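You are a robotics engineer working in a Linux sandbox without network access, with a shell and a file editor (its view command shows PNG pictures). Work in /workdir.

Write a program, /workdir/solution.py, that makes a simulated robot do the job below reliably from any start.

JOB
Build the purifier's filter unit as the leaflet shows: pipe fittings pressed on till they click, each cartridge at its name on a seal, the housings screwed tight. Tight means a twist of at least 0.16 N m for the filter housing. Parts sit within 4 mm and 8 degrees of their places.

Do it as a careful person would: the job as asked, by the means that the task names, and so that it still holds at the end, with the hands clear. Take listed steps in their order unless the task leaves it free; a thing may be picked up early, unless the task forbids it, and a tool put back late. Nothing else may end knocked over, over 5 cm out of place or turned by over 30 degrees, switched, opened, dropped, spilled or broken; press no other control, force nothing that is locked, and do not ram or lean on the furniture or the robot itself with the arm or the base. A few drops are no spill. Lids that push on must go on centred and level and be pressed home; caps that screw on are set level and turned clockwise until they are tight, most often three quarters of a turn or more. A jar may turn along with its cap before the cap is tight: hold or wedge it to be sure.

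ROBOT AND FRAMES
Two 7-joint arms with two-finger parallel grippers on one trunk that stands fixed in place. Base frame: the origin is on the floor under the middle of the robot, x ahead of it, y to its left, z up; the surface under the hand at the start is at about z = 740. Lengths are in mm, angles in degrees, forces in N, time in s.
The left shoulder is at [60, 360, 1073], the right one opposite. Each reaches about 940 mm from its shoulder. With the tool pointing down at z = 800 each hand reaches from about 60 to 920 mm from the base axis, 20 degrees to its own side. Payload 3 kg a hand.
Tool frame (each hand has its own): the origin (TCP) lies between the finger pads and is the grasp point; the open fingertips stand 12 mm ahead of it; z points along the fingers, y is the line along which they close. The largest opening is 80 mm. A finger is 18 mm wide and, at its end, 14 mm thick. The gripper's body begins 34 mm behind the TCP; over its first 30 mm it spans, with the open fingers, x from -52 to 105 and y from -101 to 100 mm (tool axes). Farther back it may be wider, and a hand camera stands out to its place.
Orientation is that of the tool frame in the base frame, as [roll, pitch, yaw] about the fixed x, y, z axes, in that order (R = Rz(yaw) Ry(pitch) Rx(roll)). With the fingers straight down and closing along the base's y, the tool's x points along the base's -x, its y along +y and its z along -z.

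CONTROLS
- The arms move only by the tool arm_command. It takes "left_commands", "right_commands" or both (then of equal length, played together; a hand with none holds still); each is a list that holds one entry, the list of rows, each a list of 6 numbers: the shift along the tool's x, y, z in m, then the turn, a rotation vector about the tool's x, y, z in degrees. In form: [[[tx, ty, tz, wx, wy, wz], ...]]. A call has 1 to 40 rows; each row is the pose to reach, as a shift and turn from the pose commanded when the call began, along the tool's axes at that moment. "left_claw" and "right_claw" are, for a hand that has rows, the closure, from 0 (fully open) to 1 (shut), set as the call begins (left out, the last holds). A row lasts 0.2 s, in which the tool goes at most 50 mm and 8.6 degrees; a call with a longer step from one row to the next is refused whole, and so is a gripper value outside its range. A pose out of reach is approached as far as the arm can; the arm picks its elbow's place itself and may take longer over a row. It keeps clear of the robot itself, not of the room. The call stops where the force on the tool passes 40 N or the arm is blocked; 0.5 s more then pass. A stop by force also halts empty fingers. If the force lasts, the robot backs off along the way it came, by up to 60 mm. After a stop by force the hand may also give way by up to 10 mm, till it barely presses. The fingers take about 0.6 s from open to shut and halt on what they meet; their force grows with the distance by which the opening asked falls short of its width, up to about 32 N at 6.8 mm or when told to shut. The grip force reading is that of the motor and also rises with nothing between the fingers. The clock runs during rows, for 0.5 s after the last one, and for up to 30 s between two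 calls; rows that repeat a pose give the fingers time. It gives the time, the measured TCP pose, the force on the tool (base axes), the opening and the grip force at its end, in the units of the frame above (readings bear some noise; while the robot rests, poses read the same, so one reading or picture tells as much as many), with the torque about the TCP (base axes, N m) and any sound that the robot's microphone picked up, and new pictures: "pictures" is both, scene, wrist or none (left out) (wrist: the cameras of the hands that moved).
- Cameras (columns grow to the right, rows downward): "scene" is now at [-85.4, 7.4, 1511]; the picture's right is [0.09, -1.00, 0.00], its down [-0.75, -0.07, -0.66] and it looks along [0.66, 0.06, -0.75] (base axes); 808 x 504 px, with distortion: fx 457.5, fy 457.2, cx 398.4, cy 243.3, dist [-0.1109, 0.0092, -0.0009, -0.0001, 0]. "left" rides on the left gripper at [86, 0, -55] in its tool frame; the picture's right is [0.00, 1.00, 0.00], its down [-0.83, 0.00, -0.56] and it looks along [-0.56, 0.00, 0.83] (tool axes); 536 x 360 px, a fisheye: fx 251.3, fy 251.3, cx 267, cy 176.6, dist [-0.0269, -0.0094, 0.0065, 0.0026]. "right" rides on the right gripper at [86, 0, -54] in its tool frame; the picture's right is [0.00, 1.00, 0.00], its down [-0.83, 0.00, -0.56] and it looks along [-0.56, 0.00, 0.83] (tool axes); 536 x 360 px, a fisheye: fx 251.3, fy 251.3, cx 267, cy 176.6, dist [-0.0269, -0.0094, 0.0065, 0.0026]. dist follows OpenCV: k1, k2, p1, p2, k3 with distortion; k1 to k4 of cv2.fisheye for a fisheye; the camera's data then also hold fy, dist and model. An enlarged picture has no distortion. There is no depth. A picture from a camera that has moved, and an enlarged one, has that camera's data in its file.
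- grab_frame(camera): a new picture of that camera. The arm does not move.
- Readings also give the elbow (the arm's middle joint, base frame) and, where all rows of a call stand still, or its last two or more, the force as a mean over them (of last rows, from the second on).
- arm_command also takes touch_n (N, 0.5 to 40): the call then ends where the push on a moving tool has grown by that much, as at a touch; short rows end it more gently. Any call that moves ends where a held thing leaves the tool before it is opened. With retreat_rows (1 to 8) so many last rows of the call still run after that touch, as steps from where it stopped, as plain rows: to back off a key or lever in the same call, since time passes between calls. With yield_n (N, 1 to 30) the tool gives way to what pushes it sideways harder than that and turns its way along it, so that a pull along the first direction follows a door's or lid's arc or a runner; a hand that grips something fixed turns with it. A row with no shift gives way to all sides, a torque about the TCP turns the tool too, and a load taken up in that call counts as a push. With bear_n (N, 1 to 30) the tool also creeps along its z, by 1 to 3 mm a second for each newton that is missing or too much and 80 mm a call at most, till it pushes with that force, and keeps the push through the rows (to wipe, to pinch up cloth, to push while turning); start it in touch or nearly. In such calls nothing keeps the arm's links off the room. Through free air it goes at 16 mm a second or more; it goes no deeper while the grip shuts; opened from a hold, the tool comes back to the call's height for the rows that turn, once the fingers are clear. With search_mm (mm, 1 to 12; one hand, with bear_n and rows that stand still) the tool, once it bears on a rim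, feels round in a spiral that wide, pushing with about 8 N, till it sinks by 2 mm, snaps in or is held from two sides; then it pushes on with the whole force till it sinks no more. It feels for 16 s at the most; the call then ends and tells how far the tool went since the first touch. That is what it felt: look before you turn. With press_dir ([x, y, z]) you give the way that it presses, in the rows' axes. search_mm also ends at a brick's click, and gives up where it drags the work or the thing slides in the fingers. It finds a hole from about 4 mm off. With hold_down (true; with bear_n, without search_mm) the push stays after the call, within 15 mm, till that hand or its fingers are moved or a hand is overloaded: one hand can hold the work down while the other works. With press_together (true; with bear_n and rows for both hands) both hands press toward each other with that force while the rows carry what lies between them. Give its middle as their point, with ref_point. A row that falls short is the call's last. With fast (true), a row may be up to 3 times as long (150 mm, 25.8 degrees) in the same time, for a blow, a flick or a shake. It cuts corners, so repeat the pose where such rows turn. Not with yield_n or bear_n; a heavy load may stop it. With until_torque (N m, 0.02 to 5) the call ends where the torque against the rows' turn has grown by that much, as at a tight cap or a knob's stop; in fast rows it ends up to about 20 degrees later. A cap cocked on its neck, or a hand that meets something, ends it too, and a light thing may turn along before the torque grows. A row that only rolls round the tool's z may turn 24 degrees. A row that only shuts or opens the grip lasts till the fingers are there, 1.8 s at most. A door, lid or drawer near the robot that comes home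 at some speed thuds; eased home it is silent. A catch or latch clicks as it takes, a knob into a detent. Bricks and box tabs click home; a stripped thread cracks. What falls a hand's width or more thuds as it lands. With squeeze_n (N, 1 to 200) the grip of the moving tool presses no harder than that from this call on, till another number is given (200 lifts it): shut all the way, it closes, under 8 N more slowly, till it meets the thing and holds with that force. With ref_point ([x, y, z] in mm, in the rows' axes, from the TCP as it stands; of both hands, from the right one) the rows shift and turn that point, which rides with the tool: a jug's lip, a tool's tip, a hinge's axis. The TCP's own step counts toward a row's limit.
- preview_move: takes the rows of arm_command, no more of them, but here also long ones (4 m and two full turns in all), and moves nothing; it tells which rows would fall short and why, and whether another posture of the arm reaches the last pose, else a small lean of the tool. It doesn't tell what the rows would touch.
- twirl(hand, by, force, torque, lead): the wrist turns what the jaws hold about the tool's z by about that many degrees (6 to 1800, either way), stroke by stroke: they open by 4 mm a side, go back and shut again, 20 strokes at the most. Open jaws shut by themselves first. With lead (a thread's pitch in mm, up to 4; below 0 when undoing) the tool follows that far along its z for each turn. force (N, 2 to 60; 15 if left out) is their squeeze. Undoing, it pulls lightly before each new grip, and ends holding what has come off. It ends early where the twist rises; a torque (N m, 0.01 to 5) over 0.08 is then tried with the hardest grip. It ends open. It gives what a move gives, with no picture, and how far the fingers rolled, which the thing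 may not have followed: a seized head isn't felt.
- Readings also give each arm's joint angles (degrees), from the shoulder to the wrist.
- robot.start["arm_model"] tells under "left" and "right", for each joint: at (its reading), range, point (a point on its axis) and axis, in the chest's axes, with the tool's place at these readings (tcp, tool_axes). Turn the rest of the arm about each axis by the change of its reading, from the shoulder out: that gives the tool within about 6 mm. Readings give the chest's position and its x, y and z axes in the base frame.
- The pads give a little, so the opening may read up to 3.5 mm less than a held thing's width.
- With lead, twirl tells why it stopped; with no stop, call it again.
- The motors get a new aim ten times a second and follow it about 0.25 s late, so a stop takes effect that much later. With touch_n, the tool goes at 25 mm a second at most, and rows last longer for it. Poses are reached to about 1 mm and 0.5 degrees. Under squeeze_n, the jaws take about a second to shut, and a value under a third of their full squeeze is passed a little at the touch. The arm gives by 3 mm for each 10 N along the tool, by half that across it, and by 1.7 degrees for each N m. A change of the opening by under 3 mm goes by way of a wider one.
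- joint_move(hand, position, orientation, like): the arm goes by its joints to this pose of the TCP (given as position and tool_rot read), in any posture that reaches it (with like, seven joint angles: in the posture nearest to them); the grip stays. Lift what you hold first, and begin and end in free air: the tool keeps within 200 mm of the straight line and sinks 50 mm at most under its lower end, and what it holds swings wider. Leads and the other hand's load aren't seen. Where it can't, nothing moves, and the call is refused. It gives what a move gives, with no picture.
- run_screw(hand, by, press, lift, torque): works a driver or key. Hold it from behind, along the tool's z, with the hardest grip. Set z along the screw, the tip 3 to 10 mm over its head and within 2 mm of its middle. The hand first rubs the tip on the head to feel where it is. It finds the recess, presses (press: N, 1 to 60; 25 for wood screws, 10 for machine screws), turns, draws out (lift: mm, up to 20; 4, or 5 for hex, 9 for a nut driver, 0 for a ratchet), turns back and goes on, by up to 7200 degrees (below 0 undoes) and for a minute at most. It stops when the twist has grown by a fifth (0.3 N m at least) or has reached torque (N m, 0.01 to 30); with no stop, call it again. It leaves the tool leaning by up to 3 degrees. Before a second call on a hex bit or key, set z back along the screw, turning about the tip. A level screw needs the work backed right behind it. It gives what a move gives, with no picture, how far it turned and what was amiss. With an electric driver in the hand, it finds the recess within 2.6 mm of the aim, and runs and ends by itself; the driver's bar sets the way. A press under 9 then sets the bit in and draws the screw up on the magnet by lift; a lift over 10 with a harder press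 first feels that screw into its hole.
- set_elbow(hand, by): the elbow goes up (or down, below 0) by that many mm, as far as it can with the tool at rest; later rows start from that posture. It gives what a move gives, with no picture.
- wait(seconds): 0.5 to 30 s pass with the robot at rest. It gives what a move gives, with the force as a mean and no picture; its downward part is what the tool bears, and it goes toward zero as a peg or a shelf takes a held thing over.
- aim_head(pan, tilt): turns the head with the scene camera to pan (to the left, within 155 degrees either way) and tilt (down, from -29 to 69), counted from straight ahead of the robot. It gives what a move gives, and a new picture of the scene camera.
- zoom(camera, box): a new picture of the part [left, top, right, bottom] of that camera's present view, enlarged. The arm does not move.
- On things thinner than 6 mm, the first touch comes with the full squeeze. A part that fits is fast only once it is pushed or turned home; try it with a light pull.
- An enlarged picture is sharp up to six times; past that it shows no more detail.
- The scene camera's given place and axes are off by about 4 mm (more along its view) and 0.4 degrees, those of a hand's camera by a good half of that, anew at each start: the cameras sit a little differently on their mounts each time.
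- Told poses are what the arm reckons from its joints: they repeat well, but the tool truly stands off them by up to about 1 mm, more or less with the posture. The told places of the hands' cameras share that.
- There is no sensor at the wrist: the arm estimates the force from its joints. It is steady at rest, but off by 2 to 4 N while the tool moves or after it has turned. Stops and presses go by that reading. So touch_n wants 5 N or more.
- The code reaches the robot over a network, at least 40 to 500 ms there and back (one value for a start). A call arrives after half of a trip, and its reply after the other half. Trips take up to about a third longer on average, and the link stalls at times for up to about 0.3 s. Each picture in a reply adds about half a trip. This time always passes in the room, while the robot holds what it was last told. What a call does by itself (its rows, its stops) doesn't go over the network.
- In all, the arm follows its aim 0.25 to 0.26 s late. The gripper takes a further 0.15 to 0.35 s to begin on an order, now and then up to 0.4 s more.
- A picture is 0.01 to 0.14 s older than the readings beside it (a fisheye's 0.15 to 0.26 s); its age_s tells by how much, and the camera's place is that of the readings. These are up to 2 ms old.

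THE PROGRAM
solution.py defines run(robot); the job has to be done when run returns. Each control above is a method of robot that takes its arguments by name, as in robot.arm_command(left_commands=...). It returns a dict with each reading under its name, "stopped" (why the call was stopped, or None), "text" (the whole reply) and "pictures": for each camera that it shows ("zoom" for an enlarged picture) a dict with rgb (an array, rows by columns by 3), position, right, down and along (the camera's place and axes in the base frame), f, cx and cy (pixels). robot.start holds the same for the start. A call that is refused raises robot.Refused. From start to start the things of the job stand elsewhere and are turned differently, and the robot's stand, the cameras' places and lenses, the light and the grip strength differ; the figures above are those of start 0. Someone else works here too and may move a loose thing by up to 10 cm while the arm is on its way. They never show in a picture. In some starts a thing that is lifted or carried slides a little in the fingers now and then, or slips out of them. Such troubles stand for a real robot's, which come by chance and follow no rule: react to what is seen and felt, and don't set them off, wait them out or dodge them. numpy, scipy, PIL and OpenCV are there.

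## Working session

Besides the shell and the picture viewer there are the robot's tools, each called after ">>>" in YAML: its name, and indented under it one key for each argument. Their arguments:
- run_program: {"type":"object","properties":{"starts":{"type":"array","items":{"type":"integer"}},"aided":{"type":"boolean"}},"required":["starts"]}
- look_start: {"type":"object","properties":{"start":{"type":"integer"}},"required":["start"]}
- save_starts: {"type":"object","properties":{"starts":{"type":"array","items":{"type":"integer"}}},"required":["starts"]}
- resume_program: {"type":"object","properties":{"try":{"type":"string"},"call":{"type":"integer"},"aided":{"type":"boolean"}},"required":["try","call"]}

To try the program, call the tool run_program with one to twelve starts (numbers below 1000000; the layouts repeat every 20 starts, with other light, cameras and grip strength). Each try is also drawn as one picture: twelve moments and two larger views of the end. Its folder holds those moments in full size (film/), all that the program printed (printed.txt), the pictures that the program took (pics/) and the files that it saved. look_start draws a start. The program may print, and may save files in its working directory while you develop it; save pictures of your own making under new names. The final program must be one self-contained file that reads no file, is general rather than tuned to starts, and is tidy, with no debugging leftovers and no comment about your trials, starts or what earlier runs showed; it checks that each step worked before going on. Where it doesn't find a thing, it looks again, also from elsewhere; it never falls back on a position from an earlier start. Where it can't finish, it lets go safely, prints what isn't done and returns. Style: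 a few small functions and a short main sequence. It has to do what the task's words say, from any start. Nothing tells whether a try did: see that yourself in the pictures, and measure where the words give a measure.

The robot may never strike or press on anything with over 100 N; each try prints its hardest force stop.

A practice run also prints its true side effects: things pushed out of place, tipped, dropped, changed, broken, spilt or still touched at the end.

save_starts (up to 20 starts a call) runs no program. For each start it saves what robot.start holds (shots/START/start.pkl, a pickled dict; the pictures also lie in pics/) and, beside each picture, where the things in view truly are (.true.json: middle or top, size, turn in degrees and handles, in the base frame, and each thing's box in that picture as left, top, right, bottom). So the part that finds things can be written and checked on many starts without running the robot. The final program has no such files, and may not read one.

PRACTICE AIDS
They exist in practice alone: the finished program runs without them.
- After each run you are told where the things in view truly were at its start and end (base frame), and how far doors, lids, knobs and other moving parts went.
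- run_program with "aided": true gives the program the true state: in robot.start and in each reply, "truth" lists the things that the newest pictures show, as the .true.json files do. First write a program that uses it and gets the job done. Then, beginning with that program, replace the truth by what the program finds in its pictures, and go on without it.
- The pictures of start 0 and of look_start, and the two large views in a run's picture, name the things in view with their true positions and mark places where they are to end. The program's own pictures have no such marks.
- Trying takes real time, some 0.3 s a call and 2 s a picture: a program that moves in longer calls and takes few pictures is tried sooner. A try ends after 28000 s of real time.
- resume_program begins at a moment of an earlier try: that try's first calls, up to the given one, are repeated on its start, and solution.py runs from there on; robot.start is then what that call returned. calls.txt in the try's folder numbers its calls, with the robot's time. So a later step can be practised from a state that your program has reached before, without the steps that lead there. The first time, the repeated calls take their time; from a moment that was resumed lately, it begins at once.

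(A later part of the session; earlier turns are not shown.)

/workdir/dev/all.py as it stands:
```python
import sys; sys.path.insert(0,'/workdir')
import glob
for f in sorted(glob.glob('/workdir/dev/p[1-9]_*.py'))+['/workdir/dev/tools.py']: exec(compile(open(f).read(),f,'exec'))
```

```bash
cd /workdir/dev; cat p4_world.py p5_arm.py p6_planning.py
```

```text
# ---------------------------------------------------------------- what stands where

@dataclass(eq=False)
class Part:
    """A part with its pose; once it is fitted, also with its seat in the base's frame."""
    kind: Kind
    pose: np.ndarray
    seat: np.ndarray = None


def overlap(shape, pose, other, place):
    """How deep the first shape reaches into the other; below zero if they stand apart."""
    if np.linalg.norm(apply(pose, shape.centre) - apply(place, other.centre)) > shape.radius + other.radius + 30:
        return -30.0
    points = apply(inverse(place) @ pose, shape.skin)
    near = np.all((points > other.low - 30) & (points < other.high + 30), 1)
    return other.depth(points[near]).max(initial=-30.0)


class World:
    """The base, the leaflet and the parts as they were last seen, and the table around them."""

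    def __init__(self):
        self.base, self.leaflet, self.parts, self.carried = None, None, [], None
        self.spots = table_grid((650, 0), 700, 10)
        self.clear = np.ones(len(self.spots), bool)
        self.setbacks, self.dice = 0, np.random.default_rng(0)

    def loose(self, kind=None):
        return [part for part in self.parts if part.seat is None and kind in (None, part.kind)]

    def things(self, *but):
        fixed = [(BASE, self.base), (LEAFLET, self.leaflet)]
        return [thing for thing in fixed if thing[1] is not None] + [
            (part.kind.shape, part.pose) for part in self.parts if part not in but]

    def missing(self):
        known = [part.kind for part in self.parts] + [self.carried]
        return [kind for kind in KINDS if known.count(kind) < len(kind.seats)]

    def move_base(self, pose):
        self.base = pose
        for part in self.parts:
            if part.seat is not None:
                part.pose = pose @ part.seat

    def fit_base(self, view, screens, pose, reach, pivot=None):
        """Takes the base to be near this pose if the view bears that out."""
        screens = screens + [(part.kind.shape, part.pose if part.seat is None else pose @ part.seat)
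                             for part in self.parts]
        pose = raised(pose, TABLE)
        if reach > 5:
            pose = best_shift(view, BASE, 'white', pose, reach, screens)
            pose = fit([(view, BASE)], pose, ON_TABLE, 6, screens=screens)[0]
        pose, support = fit([(view, BASE)], pose, [2, 2, 0.7, 0, 0, 1], 2.5, pivot, screens)
        if support > 0.6:
            self.move_base(pose)
        return support > 0.6

    def find_base(self, view, screens=()):
        if self.base is not None and self.fit_base(view, list(screens), self.base, 20):
            return True
        return any(self.fit_base(view, list(screens), pose, 8) for pose in guess_base(view))

    def map_table(self, view):
        """Marks the stretch of table around the base that bears nothing but the known things."""
        side = int(len(self.spots) ** 0.5)
        bare = view.shows('wood', self.spots[:, None])[:, 0] > 0.5
        covered = view.holds(view.project(self.spots)) & ~unhidden(view, self.spots, self.things())
        known = ndimage.binary_dilation(covered.reshape(side, side)) | bare.reshape(side, side)
        patches = ndimage.label(ndimage.binary_opening(known, iterations=2))[0]
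        self.clear = patches.ravel() == patches.ravel()[self.cell(self.base[None, :3, 3])]

    def cell(self, points):
        side = int(len(self.spots) ** 0.5)
        cells = np.clip(np.round((points - self.spots[0])[:, :2] / 10), 0, side - 1).astype(int)
        return cells @ [side, 1]

    def discover(self, view, screens):
        """Adds those of the missing parts that this view shows."""
        spots = table_grid(self.base[:3, 3], 520, 2.5)
        spots = spots[self.clear[self.cell(spots)] & view.holds(view.project(spots + [0, 0, 20]), -40)]
        spots = spots[BASE.depth(apply(inverse(self.base), spots + [0, 0, 10])) < -8]
        for enough in (0.66, 0.58) if len(spots) else ():
            known = self.things() + screens
            found = [(score, Part(kind, pose)) for kind in self.missing()
                     for score, pose in find_parts(view, kind, spots, known, len(kind.seats) + 3)]
            for score, part in sorted(found, key=lambda entry: -entry[0]):
                shape, pose = part.kind.shape, part.pose
                if (score > enough and part.kind in self.missing()
                        and in_sight(view, shape, pose, self.things() + screens) > 0.4
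                        and max(overlap(shape, pose, *thing) for thing in self.things()) < 1):
                    self.parts.append(part)

    def review(self, view, screens):
        """Corrects the loose parts that this view must show, and forgets those that it doesn't."""
        for part in self.loose():
            others = self.things(part) + screens
            if in_sight(view, part.kind.shape, part.pose, others) > 0.7:
                spots = table_grid(part.pose[:3, 3], 15, 2.5)
                found = find_parts(view, part.kind, spots, others, 1)
                found.append(refine(view, part.kind, part.pose, others))
                score, part.pose = max(found, key=lambda entry: entry[0])
                if score < 0.45:
                    self.parts.remove(part)
        if self.missing():
            self.discover(view, screens)


# ---------------------------------------------------------------- the arms

class Setback(Exception):
    """A step did not work out; the work goes on after a new look."""


def rows_from(start, poses):
    """The poses as command rows, each turn counted on from the one before."""
    rows, last = [], np.zeros(3)
    for step in (inverse(start) @ pose for pose in poses):
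        short = rotvec(step)
        long = short * (1 - 360 / max(np.linalg.norm(short), 1e-6))
        last = min(short, long, key=lambda way: np.linalg.norm(way - last))
        rows.append([*(step[:3, 3] / 1000), *last])
    return np.round(rows, 6).tolist()


class Arm:
    def __init__(self, robot, side):
        self.robot, self.side, self.reply = robot, side, robot.start
        self.outward = 1 if side == 'left' else -1
        self.shoulder = np.array([60, 360 * self.outward, 1073])
        self.home = shift(330, 600 * self.outward, 1050) @ pointing_down()
        self.camera, self.heard = Camera(robot, side), ''
        self.load, self.width = None, 0.0
        self.eye = inverse(self.pose) @ camera_pose(self.camera.lens)

    @property
    def pose(self):
        pose = shift(*self.reply[self.side + '_position'])
        angles = self.reply[self.side + '_tool_rot']
        pose[:3, :3] = Rotation.from_euler('xyz', angles, degrees=True).as_matrix()
        return pose

    @property
    def gap(self):
        return self.reply[self.side + '_finger_gap']

    @property
    def grip(self):
        return Grip(inverse(self.load.pose), self.width)

    def holds(self):
        return self.gap > self.width - 5

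    def screens(self):
        hand = [(finger_shape(round(self.gap)), self.pose), (PALM, self.pose)]
        return hand + ([(self.load.kind.shape, self.pose @ self.load.pose)] if self.load else [])

    def wrist(self, pose):
        """Where the wrist stands for this tool pose."""
        axis = pose[:3, 2]
        point = pose[:3, 3] - 207 * axis
        out = np.cross(axis, np.cross(point - self.shoulder, axis))
        return point - 88 * out / np.linalg.norm(out)

    def stretch(self, pose):
        return np.linalg.norm(self.wrist(pose) - self.shoulder)

    def middle_yaw(self, pose):
        """The yaw that leaves the last joint in the middle of its range at this place."""
        return bearing(pose[:3, 3] - self.shoulder) - 45 * self.outward

    def twist(self, pose):
        return wrap(bearing(pose[:3, 1]) - 90 - self.middle_yaw(pose))

    def reaches(self, pose, spare=0):
        return 280 < self.stretch(pose) < 726 - spare and abs(self.twist(pose)) < 152 - spare

    def path(self, start, end, step, angle=7.5):
        """Evenly spaced poses up to the end, turning the way round that the wrist allows."""
        first, last = (self.middle_yaw(pose) + self.twist(pose) for pose in (start, end))
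        lean = rotvec(inverse(turn(z=-first) @ start) @ turn(z=-last) @ end)
        way = end[:3, 3] - start[:3, 3]
        count = max(np.linalg.norm(way) / step, (abs(last - first) + np.linalg.norm(lean)) / angle)
        poses = []
        for share in np.linspace(0, 1, int(count) + 2)[1:]:
            poses.append(turn(z=share * (last - first)) @ start @ turn(*(share * lean)))
            poses[-1][:3, 3] = start[:3, 3] + share * way
        return poses

    def can_follow(self, waypoints):
        """Asks the robot whether the arm could go through these poses."""
        poses = [pose for start, end in zip([self.pose] + waypoints, waypoints)
                 for pose in self.path(start, end, 500, 60)]
        reply = self.robot.preview_move(**{self.side + '_commands': [rows_from(self.pose, poses)]})
        return 'every row is in reach' in reply['text']

    def follow(self, poses, gap=None, **options):
        """Goes through the poses; returns why the arm stopped early, or None."""
        if gap is not None:
            options[self.side + '_claw'] = float(np.clip(1 - gap / 80, 0, 1))
        for first in range(0, len(poses), 24):
            rows = rows_from(self.pose, poses[first:first + 24])
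            self.reply = self.robot.arm_command(**{self.side + '_commands': [rows]}, **options)
            self.heard += ' '.join(re.findall('heard:.*', self.reply['text']))
            if self.reply['stopped']:
                break
        return self.reply['stopped']

    def go(self, *waypoints, step=45, **options):
        """Goes through the waypoints and makes sure that it got there."""
        for _ in range(2):
            poses = [pose for start, end in zip((self.pose,) + waypoints, waypoints)
                     for pose in self.path(start, end, step) + [end]]
            if self.follow(poses, **options):
                raise Setback(self.reply['stopped'])
            waypoints, miss = waypoints[-1:], inverse(self.pose) @ waypoints[-1]
            if np.linalg.norm(miss[:3, 3]) < 2 and np.linalg.norm(rotvec(miss)) < 1.5:
                return
        raise Setback('the arm fell short')

    def feel(self, goal, force=7):
        """Goes slowly toward the goal until it touches something; says whether it did."""
        return bool(self.follow(self.path(self.pose, goal, 5), touch_n=force))

    def press(self, force, rows=6, **options):
        """Pushes straight down with this force."""
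        down = (-self.pose[2, :3]).tolist()
        return self.follow([self.pose] * rows, bear_n=force, press_dir=down, **options)

    def set_gap(self, gap):
        self.follow([self.pose], gap=gap)

    def squeeze(self):
        """Shuts the fingers; a stop by force halts them, so they are told again."""
        for _ in range(3):
            if not self.follow([self.pose], gap=0):
                return
        raise Setback('the fingers do not shut')

    def look(self, points):
        """An enlarged picture that holds these points."""
        lens, local = self.camera.lens, apply(inverse(self.pose @ self.eye), points)
        off = np.hypot(local[:, :1], local[:, 1:2]) + 1e-6
        pixels = lens['f'] * np.arctan2(off, local[:, 2:]) * local[:, :2] / off
        half = np.clip(np.ptp(pixels, axis=0).max() / 2 + 12, 45, 165)
        middle = (pixels.min(0) + pixels.max(0)) / 2 + (lens['cx'], lens['cy'])
        middle = np.clip(middle, half, np.array(lens['rgb'].shape[1::-1]) - half)
        return self.camera.take(np.r_[middle - half, middle + half]).placed(self.pose @ self.eye)

    def calibrate(self):
        """Finds the camera's true place on the open hand; returns the wide view that it used."""
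        view = self.look(apply(self.pose, block([10], [-62, 62], [-20, 90])))
        self.eye = shift(*mount_error(view.placed(self.eye), 80)) @ self.eye
        return view.placed(self.pose @ self.eye)


# ---------------------------------------------------------------- choosing grasps and ways

TILTS = (0, 15, -15, 30, -30, 40, -40, 50, -50)
FINGER_ROOM, MARGIN, BLOCKED = 12, 4, 100
FOREARM = Shape([lathe((-65, 35), (-35, 68), (35, 68), (65, 35))])


@dataclass
class Stance:
    """A tool pose for gripping a part, with its cost and the loose parts that are in its way."""
    cost: float = np.inf
    tool: np.ndarray = None
    blockers: list = ()


@dataclass
class Plan:
    """How one arm takes a part to a goal."""
    cost: float = np.inf
    arm: Arm = None
    part: Part = None
    grip: Grip = None
    goal: np.ndarray = None
    blockers: list = ()


def variants(kind, grip, tilt):
    """The grip from each side that the part allows, with the hand tilted."""
    tips = 12 * np.cos(np.radians(tilt)) + 9 * np.sin(np.radians(abs(tilt)))
    place = raised(grip.pose, max(grip.pose[2, 3], kind.ledge + tips + 1.5))
    yaws = range(0, 360, 180 if kind.period else 15)
    return [Grip(place @ pointing_down(yaw, tilt) @ shift(z=-grip.short), grip.width) for yaw in yaws]


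def hover_height(world, tool, hanging=12):
    """The height from which the hand, and what hangs so far below it, pass over every part."""
    tallest = max([TABLE + BOWL.top] + [part.pose[2, 3] + part.kind.shape.top for part in world.parts])
    return tallest + 18 + max(hanging, -(HAND.corners @ tool[2, :3]).min())


def limbs(arm, tool, gap):
    """The shapes and poses of the fingers, the hand and the forearm."""
    wrist = arm.wrist(tool)
    inward = (arm.shoulder - wrist) / arm.stretch(tool)
    return [(finger_shape(round(gap)), shift(z=MARGIN) @ tool), (HAND, tool)] + [
        (FOREARM, shift(*(wrist + inward * along))) for along in (0, 90, 180)]


def room(bodies, shape, pose):
    """How far a thing stays from the nearest of these bodies."""
    return -max(overlap(shape, pose, *body) for body in bodies)


def rate(world, arm, part, pose, grip, margin=MARGIN):
    """The stance that grips the part at this pose; it costs more near things and limits.

    After setbacks the costs are shuffled, so that other ways get their turn.
    """
    tool = pose @ grip.pose
    hover = raised(tool, hover_height(world, tool, grip.pose[2, 3]))
    if not (arm.reaches(tool, margin) and arm.reaches(hover, margin)):
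        return Stance()
    bodies = limbs(arm, tool, grip.width + FINGER_ROOM)
    rooms = [room(bodies, *thing) for thing in world.things(part, *world.loose())]
    if min(rooms + [apply(tool, HAND.corners)[:, 2].min() - TABLE]) < margin:
        return Stance()
    others = [other for other in world.loose() if other is not part]
    rooms = [room(bodies, other.kind.shape, other.pose) for other in others] + rooms
    blockers = [other for other, left in zip(others, rooms) if left < margin]
    hand = np.vstack([apply(place, shape.skin[::4]) for shape, place in bodies[:2]])
    strange = np.clip(1 - (hand[:, 2] - TABLE) / 150, 0, 1) * ~world.clear[world.cell(hand)]
    screens = [(other.kind.shape, other.pose) for other in world.parts
               if other not in [part] + blockers and 30 < apart(other.pose, pose) < 130]
    view = View(np.empty((400, 400)), shift(z=25) @ tool @ arm.eye, 200, (200, 200))
    cost = (BLOCKED * len(blockers) + 1.5 * (18 - np.clip(min(rooms), MARGIN, 18))
            + 600 * strange.mean() + 50 * (1 - in_sight(view, part.kind.shape, pose, screens))
            + 4 * (arm.twist(tool) / 100) ** 2 + np.interp(arm.stretch(tool), [660, 705, 725], [0, 10, 110]))
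    return Stance(cost + 25 * world.setbacks * world.dice.random(), tool, blockers)


def cheapest(options, default):
    return min(options, key=lambda option: option.cost, default=default)


def plan_move(world, arms, part, goals, grips, tilts=TILTS):
    """Ways for one arm to take the part to one of the goals; tilts and weak grips cost more."""
    kind, plans = part.kind, []
    ends = [goal @ turn(z=yaw) for goal in goals for yaw in range(0, 360, kind.period or 15)]
    for grip, tilt, arm in product(grips, tilts, arms):
        extra, options = abs(tilt) + 35 * grips.index(grip), variants(kind, grip, tilt)
        if cheapest(plans, Plan()).cost < extra or room([(HAND, options[0].pose)], kind.shape, np.eye(4)) < 3:
            continue
        picks = [(rate(world, arm, part, part.pose, option), option) for option in options]
        for pick, option in sorted(picks, key=lambda entry: entry[0].cost)[:2 if kind.period else 1]:
            if pick.cost + extra < cheapest(plans, Plan()).cost + 20:
                place = cheapest((rate(world, arm, part, end, option) for end in ends), Stance())
                if place.cost < np.inf:
                    cost = pick.cost + place.cost + extra + 0.03 * apart(pick.tool, place.tool)
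                    plans.append(Plan(cost, arm, part, option, place.tool @ inverse(option.pose),
                                      pick.blockers + place.blockers))
    return plans


def free_spots(world, arms, part, avoid=()):
    """A few poses on bare table that both arms reach, as far as can be from all other things."""
    side = int(len(world.spots) ** 0.5)
    space = 10 * ndimage.distance_transform_edt(world.clear.reshape(side, side)).ravel()
    taken = [(apply(pose, shape.skin), shape.top) for shape, pose in world.things(part) + list(avoid)]
    for points, top in taken:
        away = cKDTree(points[:, :2]).query(world.spots[:, :2])[0]
        space = np.minimum(space, away + (25 if top < 40 else 0))
    far = np.max([np.hypot(*(world.spots - arm.shoulder)[:, :2].T) for arm in arms], 0)
    merit = np.minimum(space, 140) - 0.5 * np.maximum(far - 690, 0)
    merit[(space < part.kind.shape.high[0] + 42) | (world.spots[:, 0] < 320)] = -np.inf
    poses = []
    while len(poses) < 3 and merit.max() > -np.inf:
        best = world.spots[merit.argmax()]
        poses.append(shift(*best))
        merit[np.linalg.norm(world.spots - best, axis=1) < 90] = -np.inf
    yaws = range(0, part.kind.period or 1, 45)
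    return [pose @ turn(z=yaw) for pose in poses for yaw in yaws]


def route(world, arm, goal):
    """Waypoints up, across and down to over the goal, higher up if the leaflet is in the way."""
    hanging = arm.grip.pose[2, 3] + 5 if arm.load else 12
    goal = raised(goal, max(goal[2, 3], hover_height(world, goal, hanging)))
    lowest = max(goal[2, 3], hover_height(world, arm.pose, hanging))
    for height in np.arange(lowest, 1200, 40):
        ends = [raised(arm.pose, max(height, arm.pose[2, 3])), raised(goal, height)]
        poses = arm.path(*ends, 30, 15) if world.leaflet is not None else []
        rooms = [room(limbs(arm, pose, 80), LEAFLET, world.leaflet) for pose in poses[:-1]]
        rooms += [-overlap(arm.load.kind.shape, pose @ arm.load.pose, LEAFLET, world.leaflet)
                  for pose in poses if arm.load]
        if min(rooms, default=30) > 8:
            break
    return ends + [goal]
```

```bash
cd /workdir/dev; cat p7_work.py p8_handling.py p9_steps.py
```

```text
# ---------------------------------------------------------------- looking around

def around(pose, radius):
    return apply(shift(*pose[:3, 3]), ring(radius, count=8))


def corners(shape, pose):
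    return apply(pose, shape.corners)


class Bench:
    """The arms and the head camera, and what is known of the table."""

    def __init__(self, robot):
        self.robot, self.world, self.head = robot, World(), Camera(robot, 'scene')
        self.arms = [Arm(robot, side) for side in ('left', 'right')]
        self.head_error = np.eye(4)

    def park(self, arms):
        for arm in arms:
            if np.linalg.norm(arm.pose[:3, 3] - arm.home[:3, 3]) > 10:
                arm.go(*route(self.world, arm, arm.home), gap=None if arm.load else 80)

    def travel(self, arm, goal, gap=None):
        self.park(other for other in self.arms if other is not arm)
        arm.go(*route(self.world, arm, goal), gap=gap)

    def overview(self):
        """The head camera's picture of the table around the base, with the arms out of the way."""
        self.park(self.arms)
        lens, middle = self.head.lens, self.world.base[1, 3]
        view = View(lens['rgb'], camera_pose(lens), lens['f'], (lens['cx'], lens['cy']))
        pixels = view.project(np.array([[x, middle + y, z] for y in (-390, 390)
                                        for x, z in ((300, TABLE), (960, TABLE + 130))]))
        view = self.head.take(np.r_[pixels.min(0), pixels.max(0)])
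        return view.placed(self.head_error @ view.pose)

    def first_survey(self):
        """Finds the base and the leaflet, and puts the three cameras in agreement."""
        world = self.world
        self.park(self.arms)
        middle = np.outer([0.27, 0.73], self.head.lens['rgb'].shape[1::-1]).ravel()
        for pan in (0, 25, -25):
            self.robot.aim_head(pan=pan, tilt=46)
            if world.find_base(self.head.take(middle)):
                break
        else:
            raise Setback('the base is not in sight')
        self.head.lens = self.robot.aim_head(pan=bearing(world.base[:, 3]), tilt=50)['pictures']['scene']
        for arm in self.arms:
            self.travel(arm, shift(-150, 60 * arm.outward, 250) @ shift(*world.base[:3, 3]) @ pointing_down())
            world.find_base(arm.calibrate(), arm.screens())
        base, view = world.base, self.overview()
        world.find_base(view)
        self.head_error = shift(*(base - world.base)[:3, 3])
        view = view.placed(self.head_error @ view.pose)
        world.base, world.leaflet = base, find_leaflet(view, base)
        world.discover(view, [])
        world.map_table(view)

    def best_viewpoint(self, unseen):
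        """The arm and pose whose camera would show most of these table spots, and which those are."""
        world, options = self.world, []
        for arm, x, y, yaw in product(self.arms, (-250, -120, 0, 100), range(-300, 301, 100), range(0, 360, 90)):
            tool = shift(x, y, 250) @ shift(*world.base[:3, 3]) @ pointing_down(yaw)
            if arm.reaches(tool) and room(limbs(arm, tool, 80), LEAFLET, world.leaflet) > 15:
                view = View(np.empty((400, 400)), tool @ arm.eye, 300, (200, 200))
                screens = world.things() + [(finger_shape(80), tool), (PALM, tool)]
                shown = unhidden(view, unseen.reshape(-1, 3), screens).reshape(len(unseen), -1).all(1)
                options.append((arm, tool, shown))
        return max(options, key=lambda option: option[2].sum())

    def find_all(self):
        """Looks for the missing parts with the head camera, then with the hands where it can't see."""
        world = self.world
        if not world.missing():
            return
        view = self.overview()
        world.find_base(view)
        world.review(view, [])
        spots = table_grid(world.base[:3, 3], 400, 25)
        spots = spots[world.clear[world.cell(spots)]]
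        spots = spots[np.all([shape.depth(apply(inverse(pose), spots + [0, 0, 8])) < -15
                              for shape, pose in world.things()], 0)]
        spots = spots[:, None] + ring(12, 8, count=4)
        unseen = spots[~unhidden(view, spots.reshape(-1, 3), world.things()).reshape(-1, 4).all(1)]
        for _ in range(10):
            if not world.missing():
                return
            arm, tool, shown = self.best_viewpoint(unseen)
            if shown.any():
                self.travel(arm, tool, gap=80)
                world.review(arm.look(unseen[shown].reshape(-1, 3)), arm.screens())
            unseen = unseen[~shown] if shown.any() and not shown.all() else spots
        if world.missing():
            raise Setback('not found: ' + ', '.join(kind.name for kind in world.missing()))


# ---------------------------------------------------------------- handling parts

def close_in(bench, plan):
    """Comes down around the part, looking twice on the way, and grips it."""
    world, arm, part, kind = bench.world, plan.arm, plan.part, plan.part.kind
    bench.travel(arm, part.pose @ plan.grip.pose, gap=plan.grip.width + FINGER_ROOM)
    for radius, above in ((130, 25), (40, 0)):
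        view = arm.look(np.vstack([around(part.pose, radius), corners(kind.shape, part.pose)]))
        if kind is BOSS and not world.find_base(view, arm.screens()):
            raise Setback('the base is gone')
        world.review(view, arm.screens())
        stance = rate(world, arm, part, part.pose, plan.grip, margin=1)
        if part not in world.parts or stance.cost == np.inf or stance.blockers:
            raise Setback('things stand otherwise than planned')
        arm.go(raised(stance.tool, arm.pose[2, 3]), step=15)
        if arm.feel(shift(z=above) @ stance.tool, 8) and arm.pose[2, 3] > stance.tool[2, 3] + 3:
            raise Setback('the hand met something')
    arm.squeeze()
    if abs(arm.gap - plan.grip.width) > 4:
        raise Setback('the fingers missed the part')


def pick_up(bench, plan):
    close_in(bench, plan)
    arm = plan.arm
    bench.world.parts.remove(plan.part)
    bench.world.carried = plan.part.kind
    arm.load, arm.width = Part(plan.part.kind, inverse(plan.grip.pose)), arm.gap
    arm.go(shift(z=20) @ arm.pose, step=10)


def measure_load(arm, view):
    """Finds how the part sits between the fingers, also if it has slid or swung there."""
    if not arm.holds():
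        raise Setback('the part has slipped out')
    kind, view = arm.load.kind, view.placed(arm.eye)
    screens = [(finger_shape(round(arm.gap)), np.eye(4)), (PALM, np.eye(4))]

    def settle(pose):
        spread = [2, 1, 2, 0.5, 1.5, 3 if kind.period else 0]
        return fit([(view, kind.shape)], pose, spread, 3, np.zeros(3), screens)

    fits = [settle(arm.load.pose)]
    if fits[0][1] < 0.8:
        offsets, tries = block(np.arange(-12, 13, 1.5), [0], np.arange(-6, 19, 1.5)), []
        for swing in range(-24, 25, 4):
            pose = turn(y=swing) @ arm.load.pose
            score = likeness(coarse(view, np.zeros(3), 1.2), kind.shape, kind.colour, pose, offsets, screens)
            tries.append((score.max(), shift(*offsets[score.argmax()]) @ pose))
        found = [settle(pose) for _, pose in sorted(tries, key=lambda entry: -entry[0])[:3]]
        fits += [(pose, support - 0.1) for pose, support in found]
    arm.load.pose, support = max(fits, key=lambda entry: entry[1])
    return support


def line_up(bench, arm, goal, above, on_base):
    """Brings the held part to so far over its goal, which may be given in the base's frame.

    Returns the tool pose at which the part would be at the goal.
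    """
    world, shape = bench.world, arm.load.kind.shape

    def place():
        return world.base @ goal if on_base else goal

    bench.travel(arm, place() @ arm.grip.pose)
    for radius in (120, 55):
        view = arm.look(np.vstack([around(place(), radius), corners(shape, arm.pose @ arm.load.pose)]))
        measure_load(arm, view)
        if on_base and not (world.fit_base(view, arm.screens(), world.base, 3, place()[:3, 3])
                            or world.find_base(view, arm.screens())):
            raise Setback('the base is not where it was')
        world.review(view, arm.screens())
        stance = rate(world, arm, arm.load, place(), arm.grip, margin=1)
        if stance.cost == np.inf or stance.blockers:
            raise Setback('the way down is blocked')
        arm.go(raised(stance.tool, arm.pose[2, 3]), step=15)
        if radius > 100 and arm.feel(shift(z=above) @ stance.tool, 8):
            raise Setback('the part met something')
    return stance.tool


def standing(pose):
    return shift(pose[0, 3], pose[1, 3], TABLE) @ turn(z=bearing(pose[:, 0]))


def let_go(bench, arm, seat=None):
    """Opens the fingers and lifts them off; returns the part as it now stands, and a view of it."""
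    world, kind = bench.world, arm.load.kind
    part = Part(kind, standing(arm.pose @ arm.load.pose) if seat is None else world.base @ seat, seat)
    arm.set_gap(arm.width + FINGER_ROOM)
    arm.load = world.carried = None
    world.parts.append(part)
    arm.go(shift(z=30) @ arm.pose, step=15)
    return part, arm.look(np.vstack([around(part.pose, 50), corners(kind.shape, part.pose)]))


def put_down(bench, arm, spot):
    tool = line_up(bench, arm, spot, 12, on_base=False)
    arm.feel(shift(z=-2) @ tool, 5)
    bench.world.review(let_go(bench, arm)[1], arm.screens())


def drag_base(bench, plan, slide):
    """Grips the base by a boss and slides it over the table."""
    world, arm = bench.world, plan.arm
    world.parts.append(plan.part)
    try:
        close_in(bench, plan)
    finally:
        world.parts.remove(plan.part)
    arm.feel(slide @ arm.pose, 25)
    world.move_base(standing(arm.pose @ inverse(plan.part.seat @ plan.grip.pose)))
    arm.set_gap(plan.grip.width + FINGER_ROOM)
    bench.travel(arm, arm.pose)
    if not world.find_base(arm.look(corners(BASE, world.base)), arm.screens()):
        raise Setback('the base is not where it was')


def recover(bench):
    """Frees the hands after a setback: what one still holds is set down on the table."""
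    world = bench.world
    for arm in bench.arms:
        if arm.load and arm.holds():
            spots = [spot @ turn(z=yaw) for spot in free_spots(world, bench.arms, arm.load)
                     for yaw in range(0, 360, arm.load.kind.period or 30)]
            put_down(bench, arm, min(spots, key=lambda spot: rate(world, arm, arm.load, spot, arm.grip).cost))
        arm.load = None
        if arm.pose[2, 3] < hover_height(world, arm.pose) - 5:
            arm.set_gap(min(80, round(arm.gap) + FINGER_ROOM))
            arm.go(raised(arm.pose, hover_height(world, arm.pose)), step=15)
    world.carried = None


# ---------------------------------------------------------------- making room

def best_plan(bench, plans):
    """The cheapest of the plans that the robot says it can follow, or None."""
    for plan in sorted(plans, key=lambda plan: plan.cost)[:6]:
        bench.park(arm for arm in bench.arms if arm is not plan.arm)
        ends = [plan.part.pose @ plan.grip.pose, plan.goal @ plan.grip.pose]
        height = hover_height(bench.world, ends[0], plan.grip.pose[2, 3] + 5)
        if plan.arm.can_follow([pose for end in ends for pose in (raised(end, height), end, raised(end, height))]):
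            return plan
    return None


def clear_plan(bench, make_plans, avoid=(), depth=0):
    """A plan with nothing in its way, or None; first sets aside the loose parts that hinder it."""
    for _ in range(6):
        plan = best_plan(bench, make_plans())
        if plan is None or not plan.blockers:
            return plan
        hands = [(HAND, pose @ plan.grip.pose) for pose in (plan.part.pose, plan.goal)]
        tallest = max(plan.blockers, key=lambda part: part.kind.shape.top)
        if depth > 2 or not set_aside(bench, tallest, list(avoid) + hands, depth + 1):
            break
    raise Setback('the way cannot be cleared')


def set_aside(bench, part, avoid=(), depth=0):
    """Takes a loose part to a free spot that both arms reach; says whether there was a way."""
    def plans():
        spots = free_spots(bench.world, bench.arms, part, avoid)
        return plan_move(bench.world, bench.arms, part, spots, part.kind.grips)

    plan = clear_plan(bench, plans, avoid, depth)
    if plan:
        pick_up(bench, plan)
        put_down(bench, plan.arm, plan.goal)
    return plan is not None


def pull_base(bench, distance):
    """Clears the table before the base and slides the base so far toward the robot."""
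    world, slide = bench.world, shift(-distance)
    if world.base[0, 3] - distance < 570:
        raise Setback('there is no room to draw the base nearer')
    way = [(BASE, shift(-along) @ world.base) for along in np.linspace(0, distance, 4)[1:]]
    for part in sorted(world.loose(), key=lambda part: -part.kind.shape.top):
        if room(way, part.kind.shape, part.pose) < 15 and not set_aside(bench, part, way):
            raise Setback(f'the {part.kind.name} is in the way of the base')

    def plans():
        for x, yaw in product(POSTS[1:3], range(0, 180, 45)):
            seat = shift(x, POST_ROW) @ turn(z=yaw)
            boss = Part(BOSS, world.base @ seat, seat)
            for plan in plan_move(world, bench.arms, boss, [boss.pose], BOSS.grips):
                sweep = [(HAND, place @ seat @ plan.grip.pose) for _, place in way]
                met = [part for part in world.loose() if room(sweep, part.kind.shape, part.pose) < MARGIN]
                yield replace(plan, cost=plan.cost + BLOCKED * len(met), blockers=plan.blockers + met)

    plan = clear_plan(bench, plans, way)
    if plan is None:
        raise Setback('the base cannot be gripped')
    drag_base(bench, plan, slide)


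def upright_arms(bench, place):
    """The arms that can stand upright over a housing at this place."""
    tool = raised(place @ pointing_down(), TABLE + DECK + 2 * BOWL.top + 22)
    return [arm for arm in bench.arms if arm.stretch(tool) < 705]


def fetch_base(bench):
    """Makes sure that an upright hand can stand over each of the base's posts."""
    def within_reach(pull):
        return all(upright_arms(bench, shift(-pull) @ bench.world.base @ seat) for seat in HOUSING.seats)

    if not within_reach(0):
        pull_base(bench, next(filter(within_reach, range(0, 150, 5)), 150) + 12)
    if not within_reach(0):
        raise Setback('the base did not come near enough')


def plan_fitting(bench, kind, seat):
    """A free way for a part of this kind to its seat, if need be after moving it or the base."""
    world = bench.world

    def plans(parts):
        place = world.base @ seat
        arms = upright_arms(bench, place) if kind is HOUSING else bench.arms
        return [plan for part in parts for plan in plan_move(world, arms, part, [place], kind.grips[:1], TILTS[:5])]

    for _ in range(4):
        plan = clear_plan(bench, lambda: plans(world.loose(kind)))
        if plan:
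            return plan
        seat_is_open = plans([Part(kind, world.base @ seat)])
        if not (seat_is_open and any(set_aside(bench, part) for part in world.loose(kind))):
            pull_base(bench, 45)
    raise Setback('no grasp leads to the seat')


# ---------------------------------------------------------------- the steps of the job

def push_on(arm, tool, force, slack):
    """Presses the held part down its pin or post, feeling for the hole if it stays too high."""
    arm.feel(shift(z=-1) @ tool, 6)
    arm.press(force)
    if arm.pose[2, 3] - tool[2, 3] > slack:
        arm.press(force, search_mm=4)
    if arm.pose[2, 3] - tool[2, 3] > slack:
        raise Setback('the part does not go on')


def screw_tight(bench, arm, seat):
    """Turns the housing clockwise by its cap, stroke by stroke, until it resists twice running."""
    cap, resisted = bench.world.base @ seat @ HOUSING.grips[0].pose, False
    height = (arm.pose @ arm.load.pose @ HOUSING.grips[0].pose)[2, 3]
    for _ in range(12):
        over = raised(cap, max(height, cap[2, 3]) + 0.5)
        over[:3, :3] = pointing_down(bearing(arm.pose[:, 1]) - 90)[:3, :3]
        arm.follow([over] * 3, gap=arm.width + 10)
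        if arm.twist(over) < 0 or not resisted:
            if arm.follow([over @ turn(z=angle) for angle in np.linspace(0, arm.twist(over) - 140, 14)[1:]]):
                raise Setback('the hand met something while turning back')
        arm.squeeze()
        start = arm.pose
        stroke = [start @ turn(z=angle) for angle in np.linspace(0, arm.twist(start) + 140, 20)[1:]]
        stopped = bool(arm.follow(stroke, bear_n=6, until_torque=0.3))
        if stopped and resisted and arm.twist(start) - arm.twist(arm.pose) < 30:
            return
        resisted, height = stopped, arm.pose[2, 3]
    raise Setback('the housing does not get tight')


def install(bench, kind, seat):
    """Brings a part of this kind to its seat and fastens it there."""
    plan = plan_fitting(bench, kind, seat)
    arm, goal = plan.arm, inverse(bench.world.base) @ plan.goal
    pick_up(bench, plan)
    entry = (POST_TOP if kind is SEAL or kind in CARTRIDGES else BOSS_TOP) - seat[2, 3]
    tool = line_up(bench, arm, goal, entry + 7, on_base=True)
    arm.heard = ''
    if kind is HOUSING:
        push_on(arm, tool, 6, 10)
        screw_tight(bench, arm, seat)
    else:
        push_on(arm, tool, 20 if kind in FITTINGS else 8, 3.5)
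    if kind in FITTINGS and 'snap' not in arm.heard:
        raise Setback('no click was heard')
    check_seat(bench, arm, *let_go(bench, arm, goal))


def check_seat(bench, arm, part, view):
    world, shape = bench.world, part.kind.shape
    world.fit_base(view, arm.screens(), world.base, 3, part.pose[:3, 3])
    screens = world.things(part) + arm.screens()
    pose, support = fit([(view, shape)], part.pose, [0.5, 0.5, 4, 0, 0, 6 if part.kind.period else 0], 4, screens=screens)
    miss = inverse(part.pose) @ pose
    print('   seat', part.kind.name, miss[:3, 3].round(1), rotvec(miss).round(1), round(support, 2))


def persist(bench, step, *arguments):
    """Does a step, and again after each setback, a few times at most."""
    for bench.world.setbacks in range(7):
        try:
            recover(bench)
            bench.find_all()
            return step(bench, *arguments)
        except Setback as setback:
            print('setback:', setback)
    raise Setback('too many setbacks')


def run(robot):
    bench = Bench(robot)
    to_do = [(kind, seat) for kind in KINDS for seat in kind.seats]
    try:
        bench.first_survey()
        persist(bench, fetch_base)
        while to_do:
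            persist(bench, install, *to_do[0])
            print('fitted:', to_do.pop(0)[0].name)
    except Setback as setback:
        print(f'stopped ({setback}); not fitted:', ', '.join(kind.name for kind, _ in to_do))
    recover(bench)
    bench.park(bench.arms)
```

```bash
cd /workdir/dev; cat hook.py build.sh sub.py tools.py v.py; ls ../runs | tail -20
```

```text
# ---- development hook (not part of the final program)
import pickle, time, traceback
LOG=[]; NOTES=[]
np.set_printoptions(precision=2,suppress=True,linewidth=200)
class Spy:
    def __init__(s,r): s._r=r; s.start=r.start; s.Refused=r.Refused; s.n=0; s.truth=r.start.get('truth',[]); s.t=0; s.bench=None
    def __getattr__(s,name):
        def call(**kw):
            b=s.bench; state=None
            if name=='zoom' and b:
                w=b.world; state=dict(base=w.base,leaflet=w.leaflet,parts=[(p.kind.name,p.pose,p.seat) for p in w.parts],arms={a.side:(a.pose,a.gap,a.load and (a.load.kind.name,a.load.pose),a.eye,a.camera.gain) for a in b.arms},head=(b.head_error,b.head.gain),where=[f.name for f in traceback.extract_stack()][-6:-2])
            r=getattr(s._r,name)(**kw); s.n+=1; s.t=r.get('t',s.t)
            if 'truth' in r and r.get('pictures'): s.truth=r['truth']
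            LOG.append((s.n,name,kw,{k:v for k,v in r.items() if k!='pictures'},state))
            if name=='arm_command' and (r['stopped'] or 'heard' in r['text']):
                h='left' if 'left_commands' in kw else 'right'
                say('  call',{k:v for k,v in kw.items() if 'commands' not in k and k!='press_dir'},r[h+'_position'],r[h+'_wrist_force'],r[h+'_finger_gap'],(r['stopped'] or '')[:75],re.findall('heard:.*',r['text']))
            return r
        return call
import builtins
def say(*a):
    with open('dev.txt','a') as f: builtins.print('[%d %.0fs]'%(SPY.n,SPY.t),*a,file=f)
def print(*a):
    say(*a)
    if not str(a[0]).startswith(('fitted','  ')): builtins.print(SPY.n,*a)
def true_near(name,pose):
    c=[t for t in SPY.truth if name.split()[0] in t['name']]
    return min(c,key=lambda t:np.hypot(*(pose[:2,3]-t['centre'][:2]))) if c else None
def wrapfn(name,after=None,before=None):
    f=globals()[name]
    def g(*a,**k):
        if before: before(*a,**k)
        r=f(*a,**k)
        if after: after(r,*a,**k)
        return r
    globals()[name]=g
def b_close(bench,plan): say('PICK',plan.part.kind.name,plan.arm.side,plan.part.pose[:2,3].round(),'->',plan.goal[:3,3].round(),'grip %.0f/%.0f'%(plan.grip.pose[2,3],plan.grip.width),'cost %.0f tilt %.0f yaw %.0f->%.0f'%(plan.cost,np.degrees(np.arcsin(-plan.grip.pose[2,0])),bearing((plan.part.pose@plan.grip.pose)[:,1])-90,bearing((plan.goal@plan.grip.pose)[:,1])-90))
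def a_close(r,bench,plan):
    t=true_near(plan.part.kind.name,plan.part.pose); say('  gripped gap',plan.arm.gap,t and ('err',(plan.part.pose[:2,3]-t['centre'][:2]).round(1)))
def a_load(r,arm,view):
    P=arm.pose@arm.load.pose; t=true_near(arm.load.kind.name,P); c=apply(P,[0,0,arm.load.kind.shape.top/2])
    say('  load',arm.load.pose[:3,3],'tilt %.1f sup %.2f'%(np.degrees(np.arccos(min(1,P[2,2]))),r),t and ('err',(c-t['centre']).round(1),'true tilt',t['tilt']))
def a_line(r,bench,arm,*a,**k):
    t=true_near('base',bench.world.base); B=bench.world.base
    say('  lined up',r[:3,3],t and ('base err',(B[:3,3]-[*t['centre'][:2],740]).round(1),round(wrap(bearing(B[:,0])-t['yaw']),1)))
def a_push(r,arm,tool,*a): say('  pushed',(arm.pose-tool)[:3,3],arm.heard)
wrapfn('close_in',a_close,b_close); wrapfn('measure_load',a_load); wrapfn('line_up',a_line); wrapfn('push_on',a_push)
_run=run; _init=Bench.__init__
def init(s,robot): _init(s,robot); robot.bench=s
Bench.__init__=init
def run(robot):
    global SPY
    SPY=Spy(robot); t=time.time()
    try: _run(SPY)
    except Done: pass
    finally:
        pickle.dump(LOG,open('log.pkl','wb')); say('end; real',round(time.time()-t),'cpu',round(time.process_time()))
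class Done(Exception): pass
LIMIT=__LIMIT__
def b_inst(bench,kind,seat):
    if len(bench.world.parts)-len(bench.world.loose())>=LIMIT: raise Done
wrapfn('install',None,b_inst)
#!/bin/bash
cd /workdir; cat dev/p[1-9]_*.py > solution.py
if [ -n "$1" ]; then sed "s/__LIMIT__/$1/" dev/hook.py >> solution.py; fi
python3 -c "import solution" && wc -l solution.py
def sub(f,*pairs):
    f='/workdir/dev/'+f; s=open(f).read()
    for a,b in pairs:
        assert a in s,(f,a)
        s=s.replace(a,b)
    open(f,'w').write(s)
def cut(f,a,b,new):
    f='/workdir/dev/'+f; s=open(f).read(); i=s.index(a); j=s.index(b,i) if b else len(s)
    open(f,'w').write(s[:i]+new+s[j:])
import json, pickle, glob, sys, time
from PIL import Image
def loadpic(p):
    p=p.replace('.png','')
    d=json.load(open(p+'.json')); d={k:(np.array(v) if isinstance(v,list) else v) for k,v in d.items()}
    d['rgb']=np.array(Image.open(p+'.png').convert('RGB')); return d
def draw(view,items,zoom=1,img=None):
    im=np.clip(view.rgb*255,0,255).astype(np.uint8) if img is None else img
    if img is None: im=cv2.resize(im,None,fx=zoom,fy=zoom,interpolation=cv2.INTER_CUBIC)
    for it in items:
        shape,pose=it[:2]
        pts,n=outline(view,shape,pose,1.0)
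        for u,v in (view.project(pts)+0.5)*zoom-0.5:
            cv2.circle(im,(int(round(u)),int(round(v))),int(view.scale(pts[0])>3),(0,255,255),-1)
        if len(it)>2 and len(pts):
            u,v=view.project(pts).mean(0)*zoom; cv2.putText(im,it[2],(int(u)+10,int(v)),0,0.4,(255,255,0),1)
    return im
def save(name,ims,cols=3):
    h=max(i.shape[0] for i in ims); w=max(i.shape[1] for i in ims); rows=(len(ims)+cols-1)//cols
    out=np.zeros((rows*h,cols*w,3),np.uint8)
    for k,i in enumerate(ims): out[k//cols*h:k//cols*h+i.shape[0],k%cols*w:k%cols*w+i.shape[1]]=i
    Image.fromarray(out).save('/workdir/dev/'+name)
def toolpose(r,h):
    P=shift(*r[h+'_position']); P[:3,:3]=Rotation.from_euler('xyz',r[h+'_tool_rot'],degrees=True).as_matrix(); return P
np.set_printoptions(precision=2,suppress=True,linewidth=150)
def classes(v):
    m=v.colours; col={'red':(255,0,0),'orange':(255,160,0),'blue':(0,80,255),'green':(0,255,0),'black':(160,0,200),'white':(255,255,255),'wood':(70,50,30)}
    return np.clip(sum(m[k][...,None]*np.array(c) for k,c in col.items()),0,255).astype(np.uint8)
def rgb8(v): return (np.clip(v.rgb,0,1)*255).astype(np.uint8)
def survey_views(d):
    Z=sorted(glob.glob(d+'/pics/*zoom.png')); T,log=pickle.load(open(d+'/log.pkl','rb')); log=dict(log)
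    V=[(View.of(loadpic(Z[0])),[])]
    for k,h in enumerate(('left','right')):
        tp=toolpose(log['open '+h],h); v=View.of(loadpic(Z[3+k])); e=mount_error(v.seen_from(tp),80)
        v.pose[:3,3]+=tp[:3,:3]@e; V.append((v,[(finger_shape(80),tp),(PALM,tp)]))
    return T,V
def mounts(s):
    d=f'/workdir/runs/006_start{s}'; Z=sorted(glob.glob(d+'/pics/*zoom.png')); T,log=pickle.load(open(d+'/log.pkl','rb')); log=dict(log); out={}
    for k,h in enumerate(('left','right')):
        v=View.of(loadpic(Z[3+k])).seen_from(toolpose(log['open '+h],h)); out[h]=shift(*(mount_error(v,80)@v.pose[:3,:3]))
    return T,out
def crop(v,items,P,size=400,half=40):
    c=v.project(P); h=half*v.scale(P); k=size/2/h
    M=np.array([[k,0,size/2-k*c[0]],[0,k,size/2-k*c[1]]]); w=View(cv2.warpAffine(v.rgb,M,(size,size),flags=cv2.INTER_CUBIC),v.pose,v.focal*k,M@np.r_[v.centre,1])
    return draw(w,items)
K={k.name.split()[0]:k for k in KINDS}

def wgain(picture):
    rgb = picture['rgb'].astype(np.float32) / 255
    hue, saturation, value = cv2.split(cv2.cvtColor(cv2.blur(rgb, (5, 5)), cv2.COLOR_RGB2HSV))
    wood = (abs(hue - 31) < 13) & (abs(saturation - 0.5) < 0.19) & (value > 0.15)
    return WOOD / np.median(rgb[wood], 0) if wood.any() else np.float32(1)
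View.of=staticmethod(lambda p,e=np.eye(4),gain=None: View(p['rgb'].astype(np.float32)/255*(wgain(p) if gain is None else gain),camera_pose(p)@e,p['f'],(p['cx'],p['cy'])))
View.seen_from=lambda s,f: s.placed(inverse(f)@s.pose)
KN={k.name:k for k in KINDS+[BOSS]}
class Shot:
    def __init__(s,run,entry,path):
        s.n,_,s.kw,s.reply,st=entry; s.path=path; s.st=st; s.cam=s.kw['camera']; s.truth=s.reply.get('truth',[]); s.where=st['where']
        w=s.world=World(); w.base,w.leaflet=st['base'],st['leaflet']; w.parts=[Part(KN[k],p,seat) for k,p,seat in st['parts']]
        s.screens=[]; s.load=None
        if s.cam=='scene': s.err,s.gain=st['head']
        else:
            s.tool,s.gap,ld,s.err,s.gain=st['arms'][s.cam]; s.hand=[(finger_shape(round(s.gap)),s.tool),(PALM,s.tool)]; s.screens=list(s.hand)
            if ld: s.load=Part(KN[ld[0]],ld[1]); s.screens.append((s.load.kind.shape,s.tool@ld[1])); w.carried=s.load.kind
    @cached_property
    def view(s):
        v=View.of(loadpic(s.path),np.eye(4),s.gain)
        if s.cam=='scene': return v.placed(s.err@v.pose)
        if abs(s.err[0,3])<20: s.err=shift(*{'left':(83.57,-.14,-54.3),'right':(84.5,1.5,-53.2)}[s.cam])@turn(-26.8,-26.78,87.16)
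        return v.placed(s.tool@s.err)
    def true(s,name,near=None):
        c=[t for t in s.truth if name.split()[0] in t['name']]
        if not c: return None
        t=c[0] if near is None else min(c,key=lambda t:np.hypot(*(near[:2,3]-t['centre'][:2])))
        return shift(*t['centre'][:2],t['foot_top_z'][0])@turn(z=t['yaw'])
    def show(s,items=None,size=536):
        im=rgb8(s.view).copy()
        for sh,P in (items if items is not None else s.world.things()+s.screens[2:]):
            others=[t for t in s.world.things()+s.screens if t[0] is not sh or apart(t[1],P)>12]
            for u,v in s.view.project(outline(s.view,sh,P,1.5,others)[0]): cv2.circle(im,(round(u),round(v)),0,(0,255,255),-1); im[min(round(v)+1,len(im)-1),round(u)%im.shape[1]]=(0,255,255)
        cv2.putText(im,str(s.n),(5,20),0,.7,(255,255,0),2); return im
def shots(run):
    d='/workdir/runs/'+run; L=pickle.load(open(d+'/log.pkl','rb')); Z=sorted(glob.glob(d+'/pics/*zoom.png')); E=[e for e in L if e[1]=='zoom']
    return {e[0]:Shot(run,e,z) for e,z in zip(E,Z[-len(E):])}
exec(open('/workdir/dev/all.py').read())
S=shots(sys.argv[1])
if len(sys.argv)<3: print([(n,s.cam[0],[w for w in s.where if w not in('g','look','take','call')][-1]) for n,s in S.items()])
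else: save('a.png',[S[int(n)].show() for n in sys.argv[2:]],3)
006_start17
006_start18
006_start3
006_start5
006_start9
007_start0
007_start1
007_start18
007_start9
008_start1
009_start0
010_start0
011_start0
011_start1
011_start18
011_start3
012_start20
012_start23
012_start29
012_start38
```

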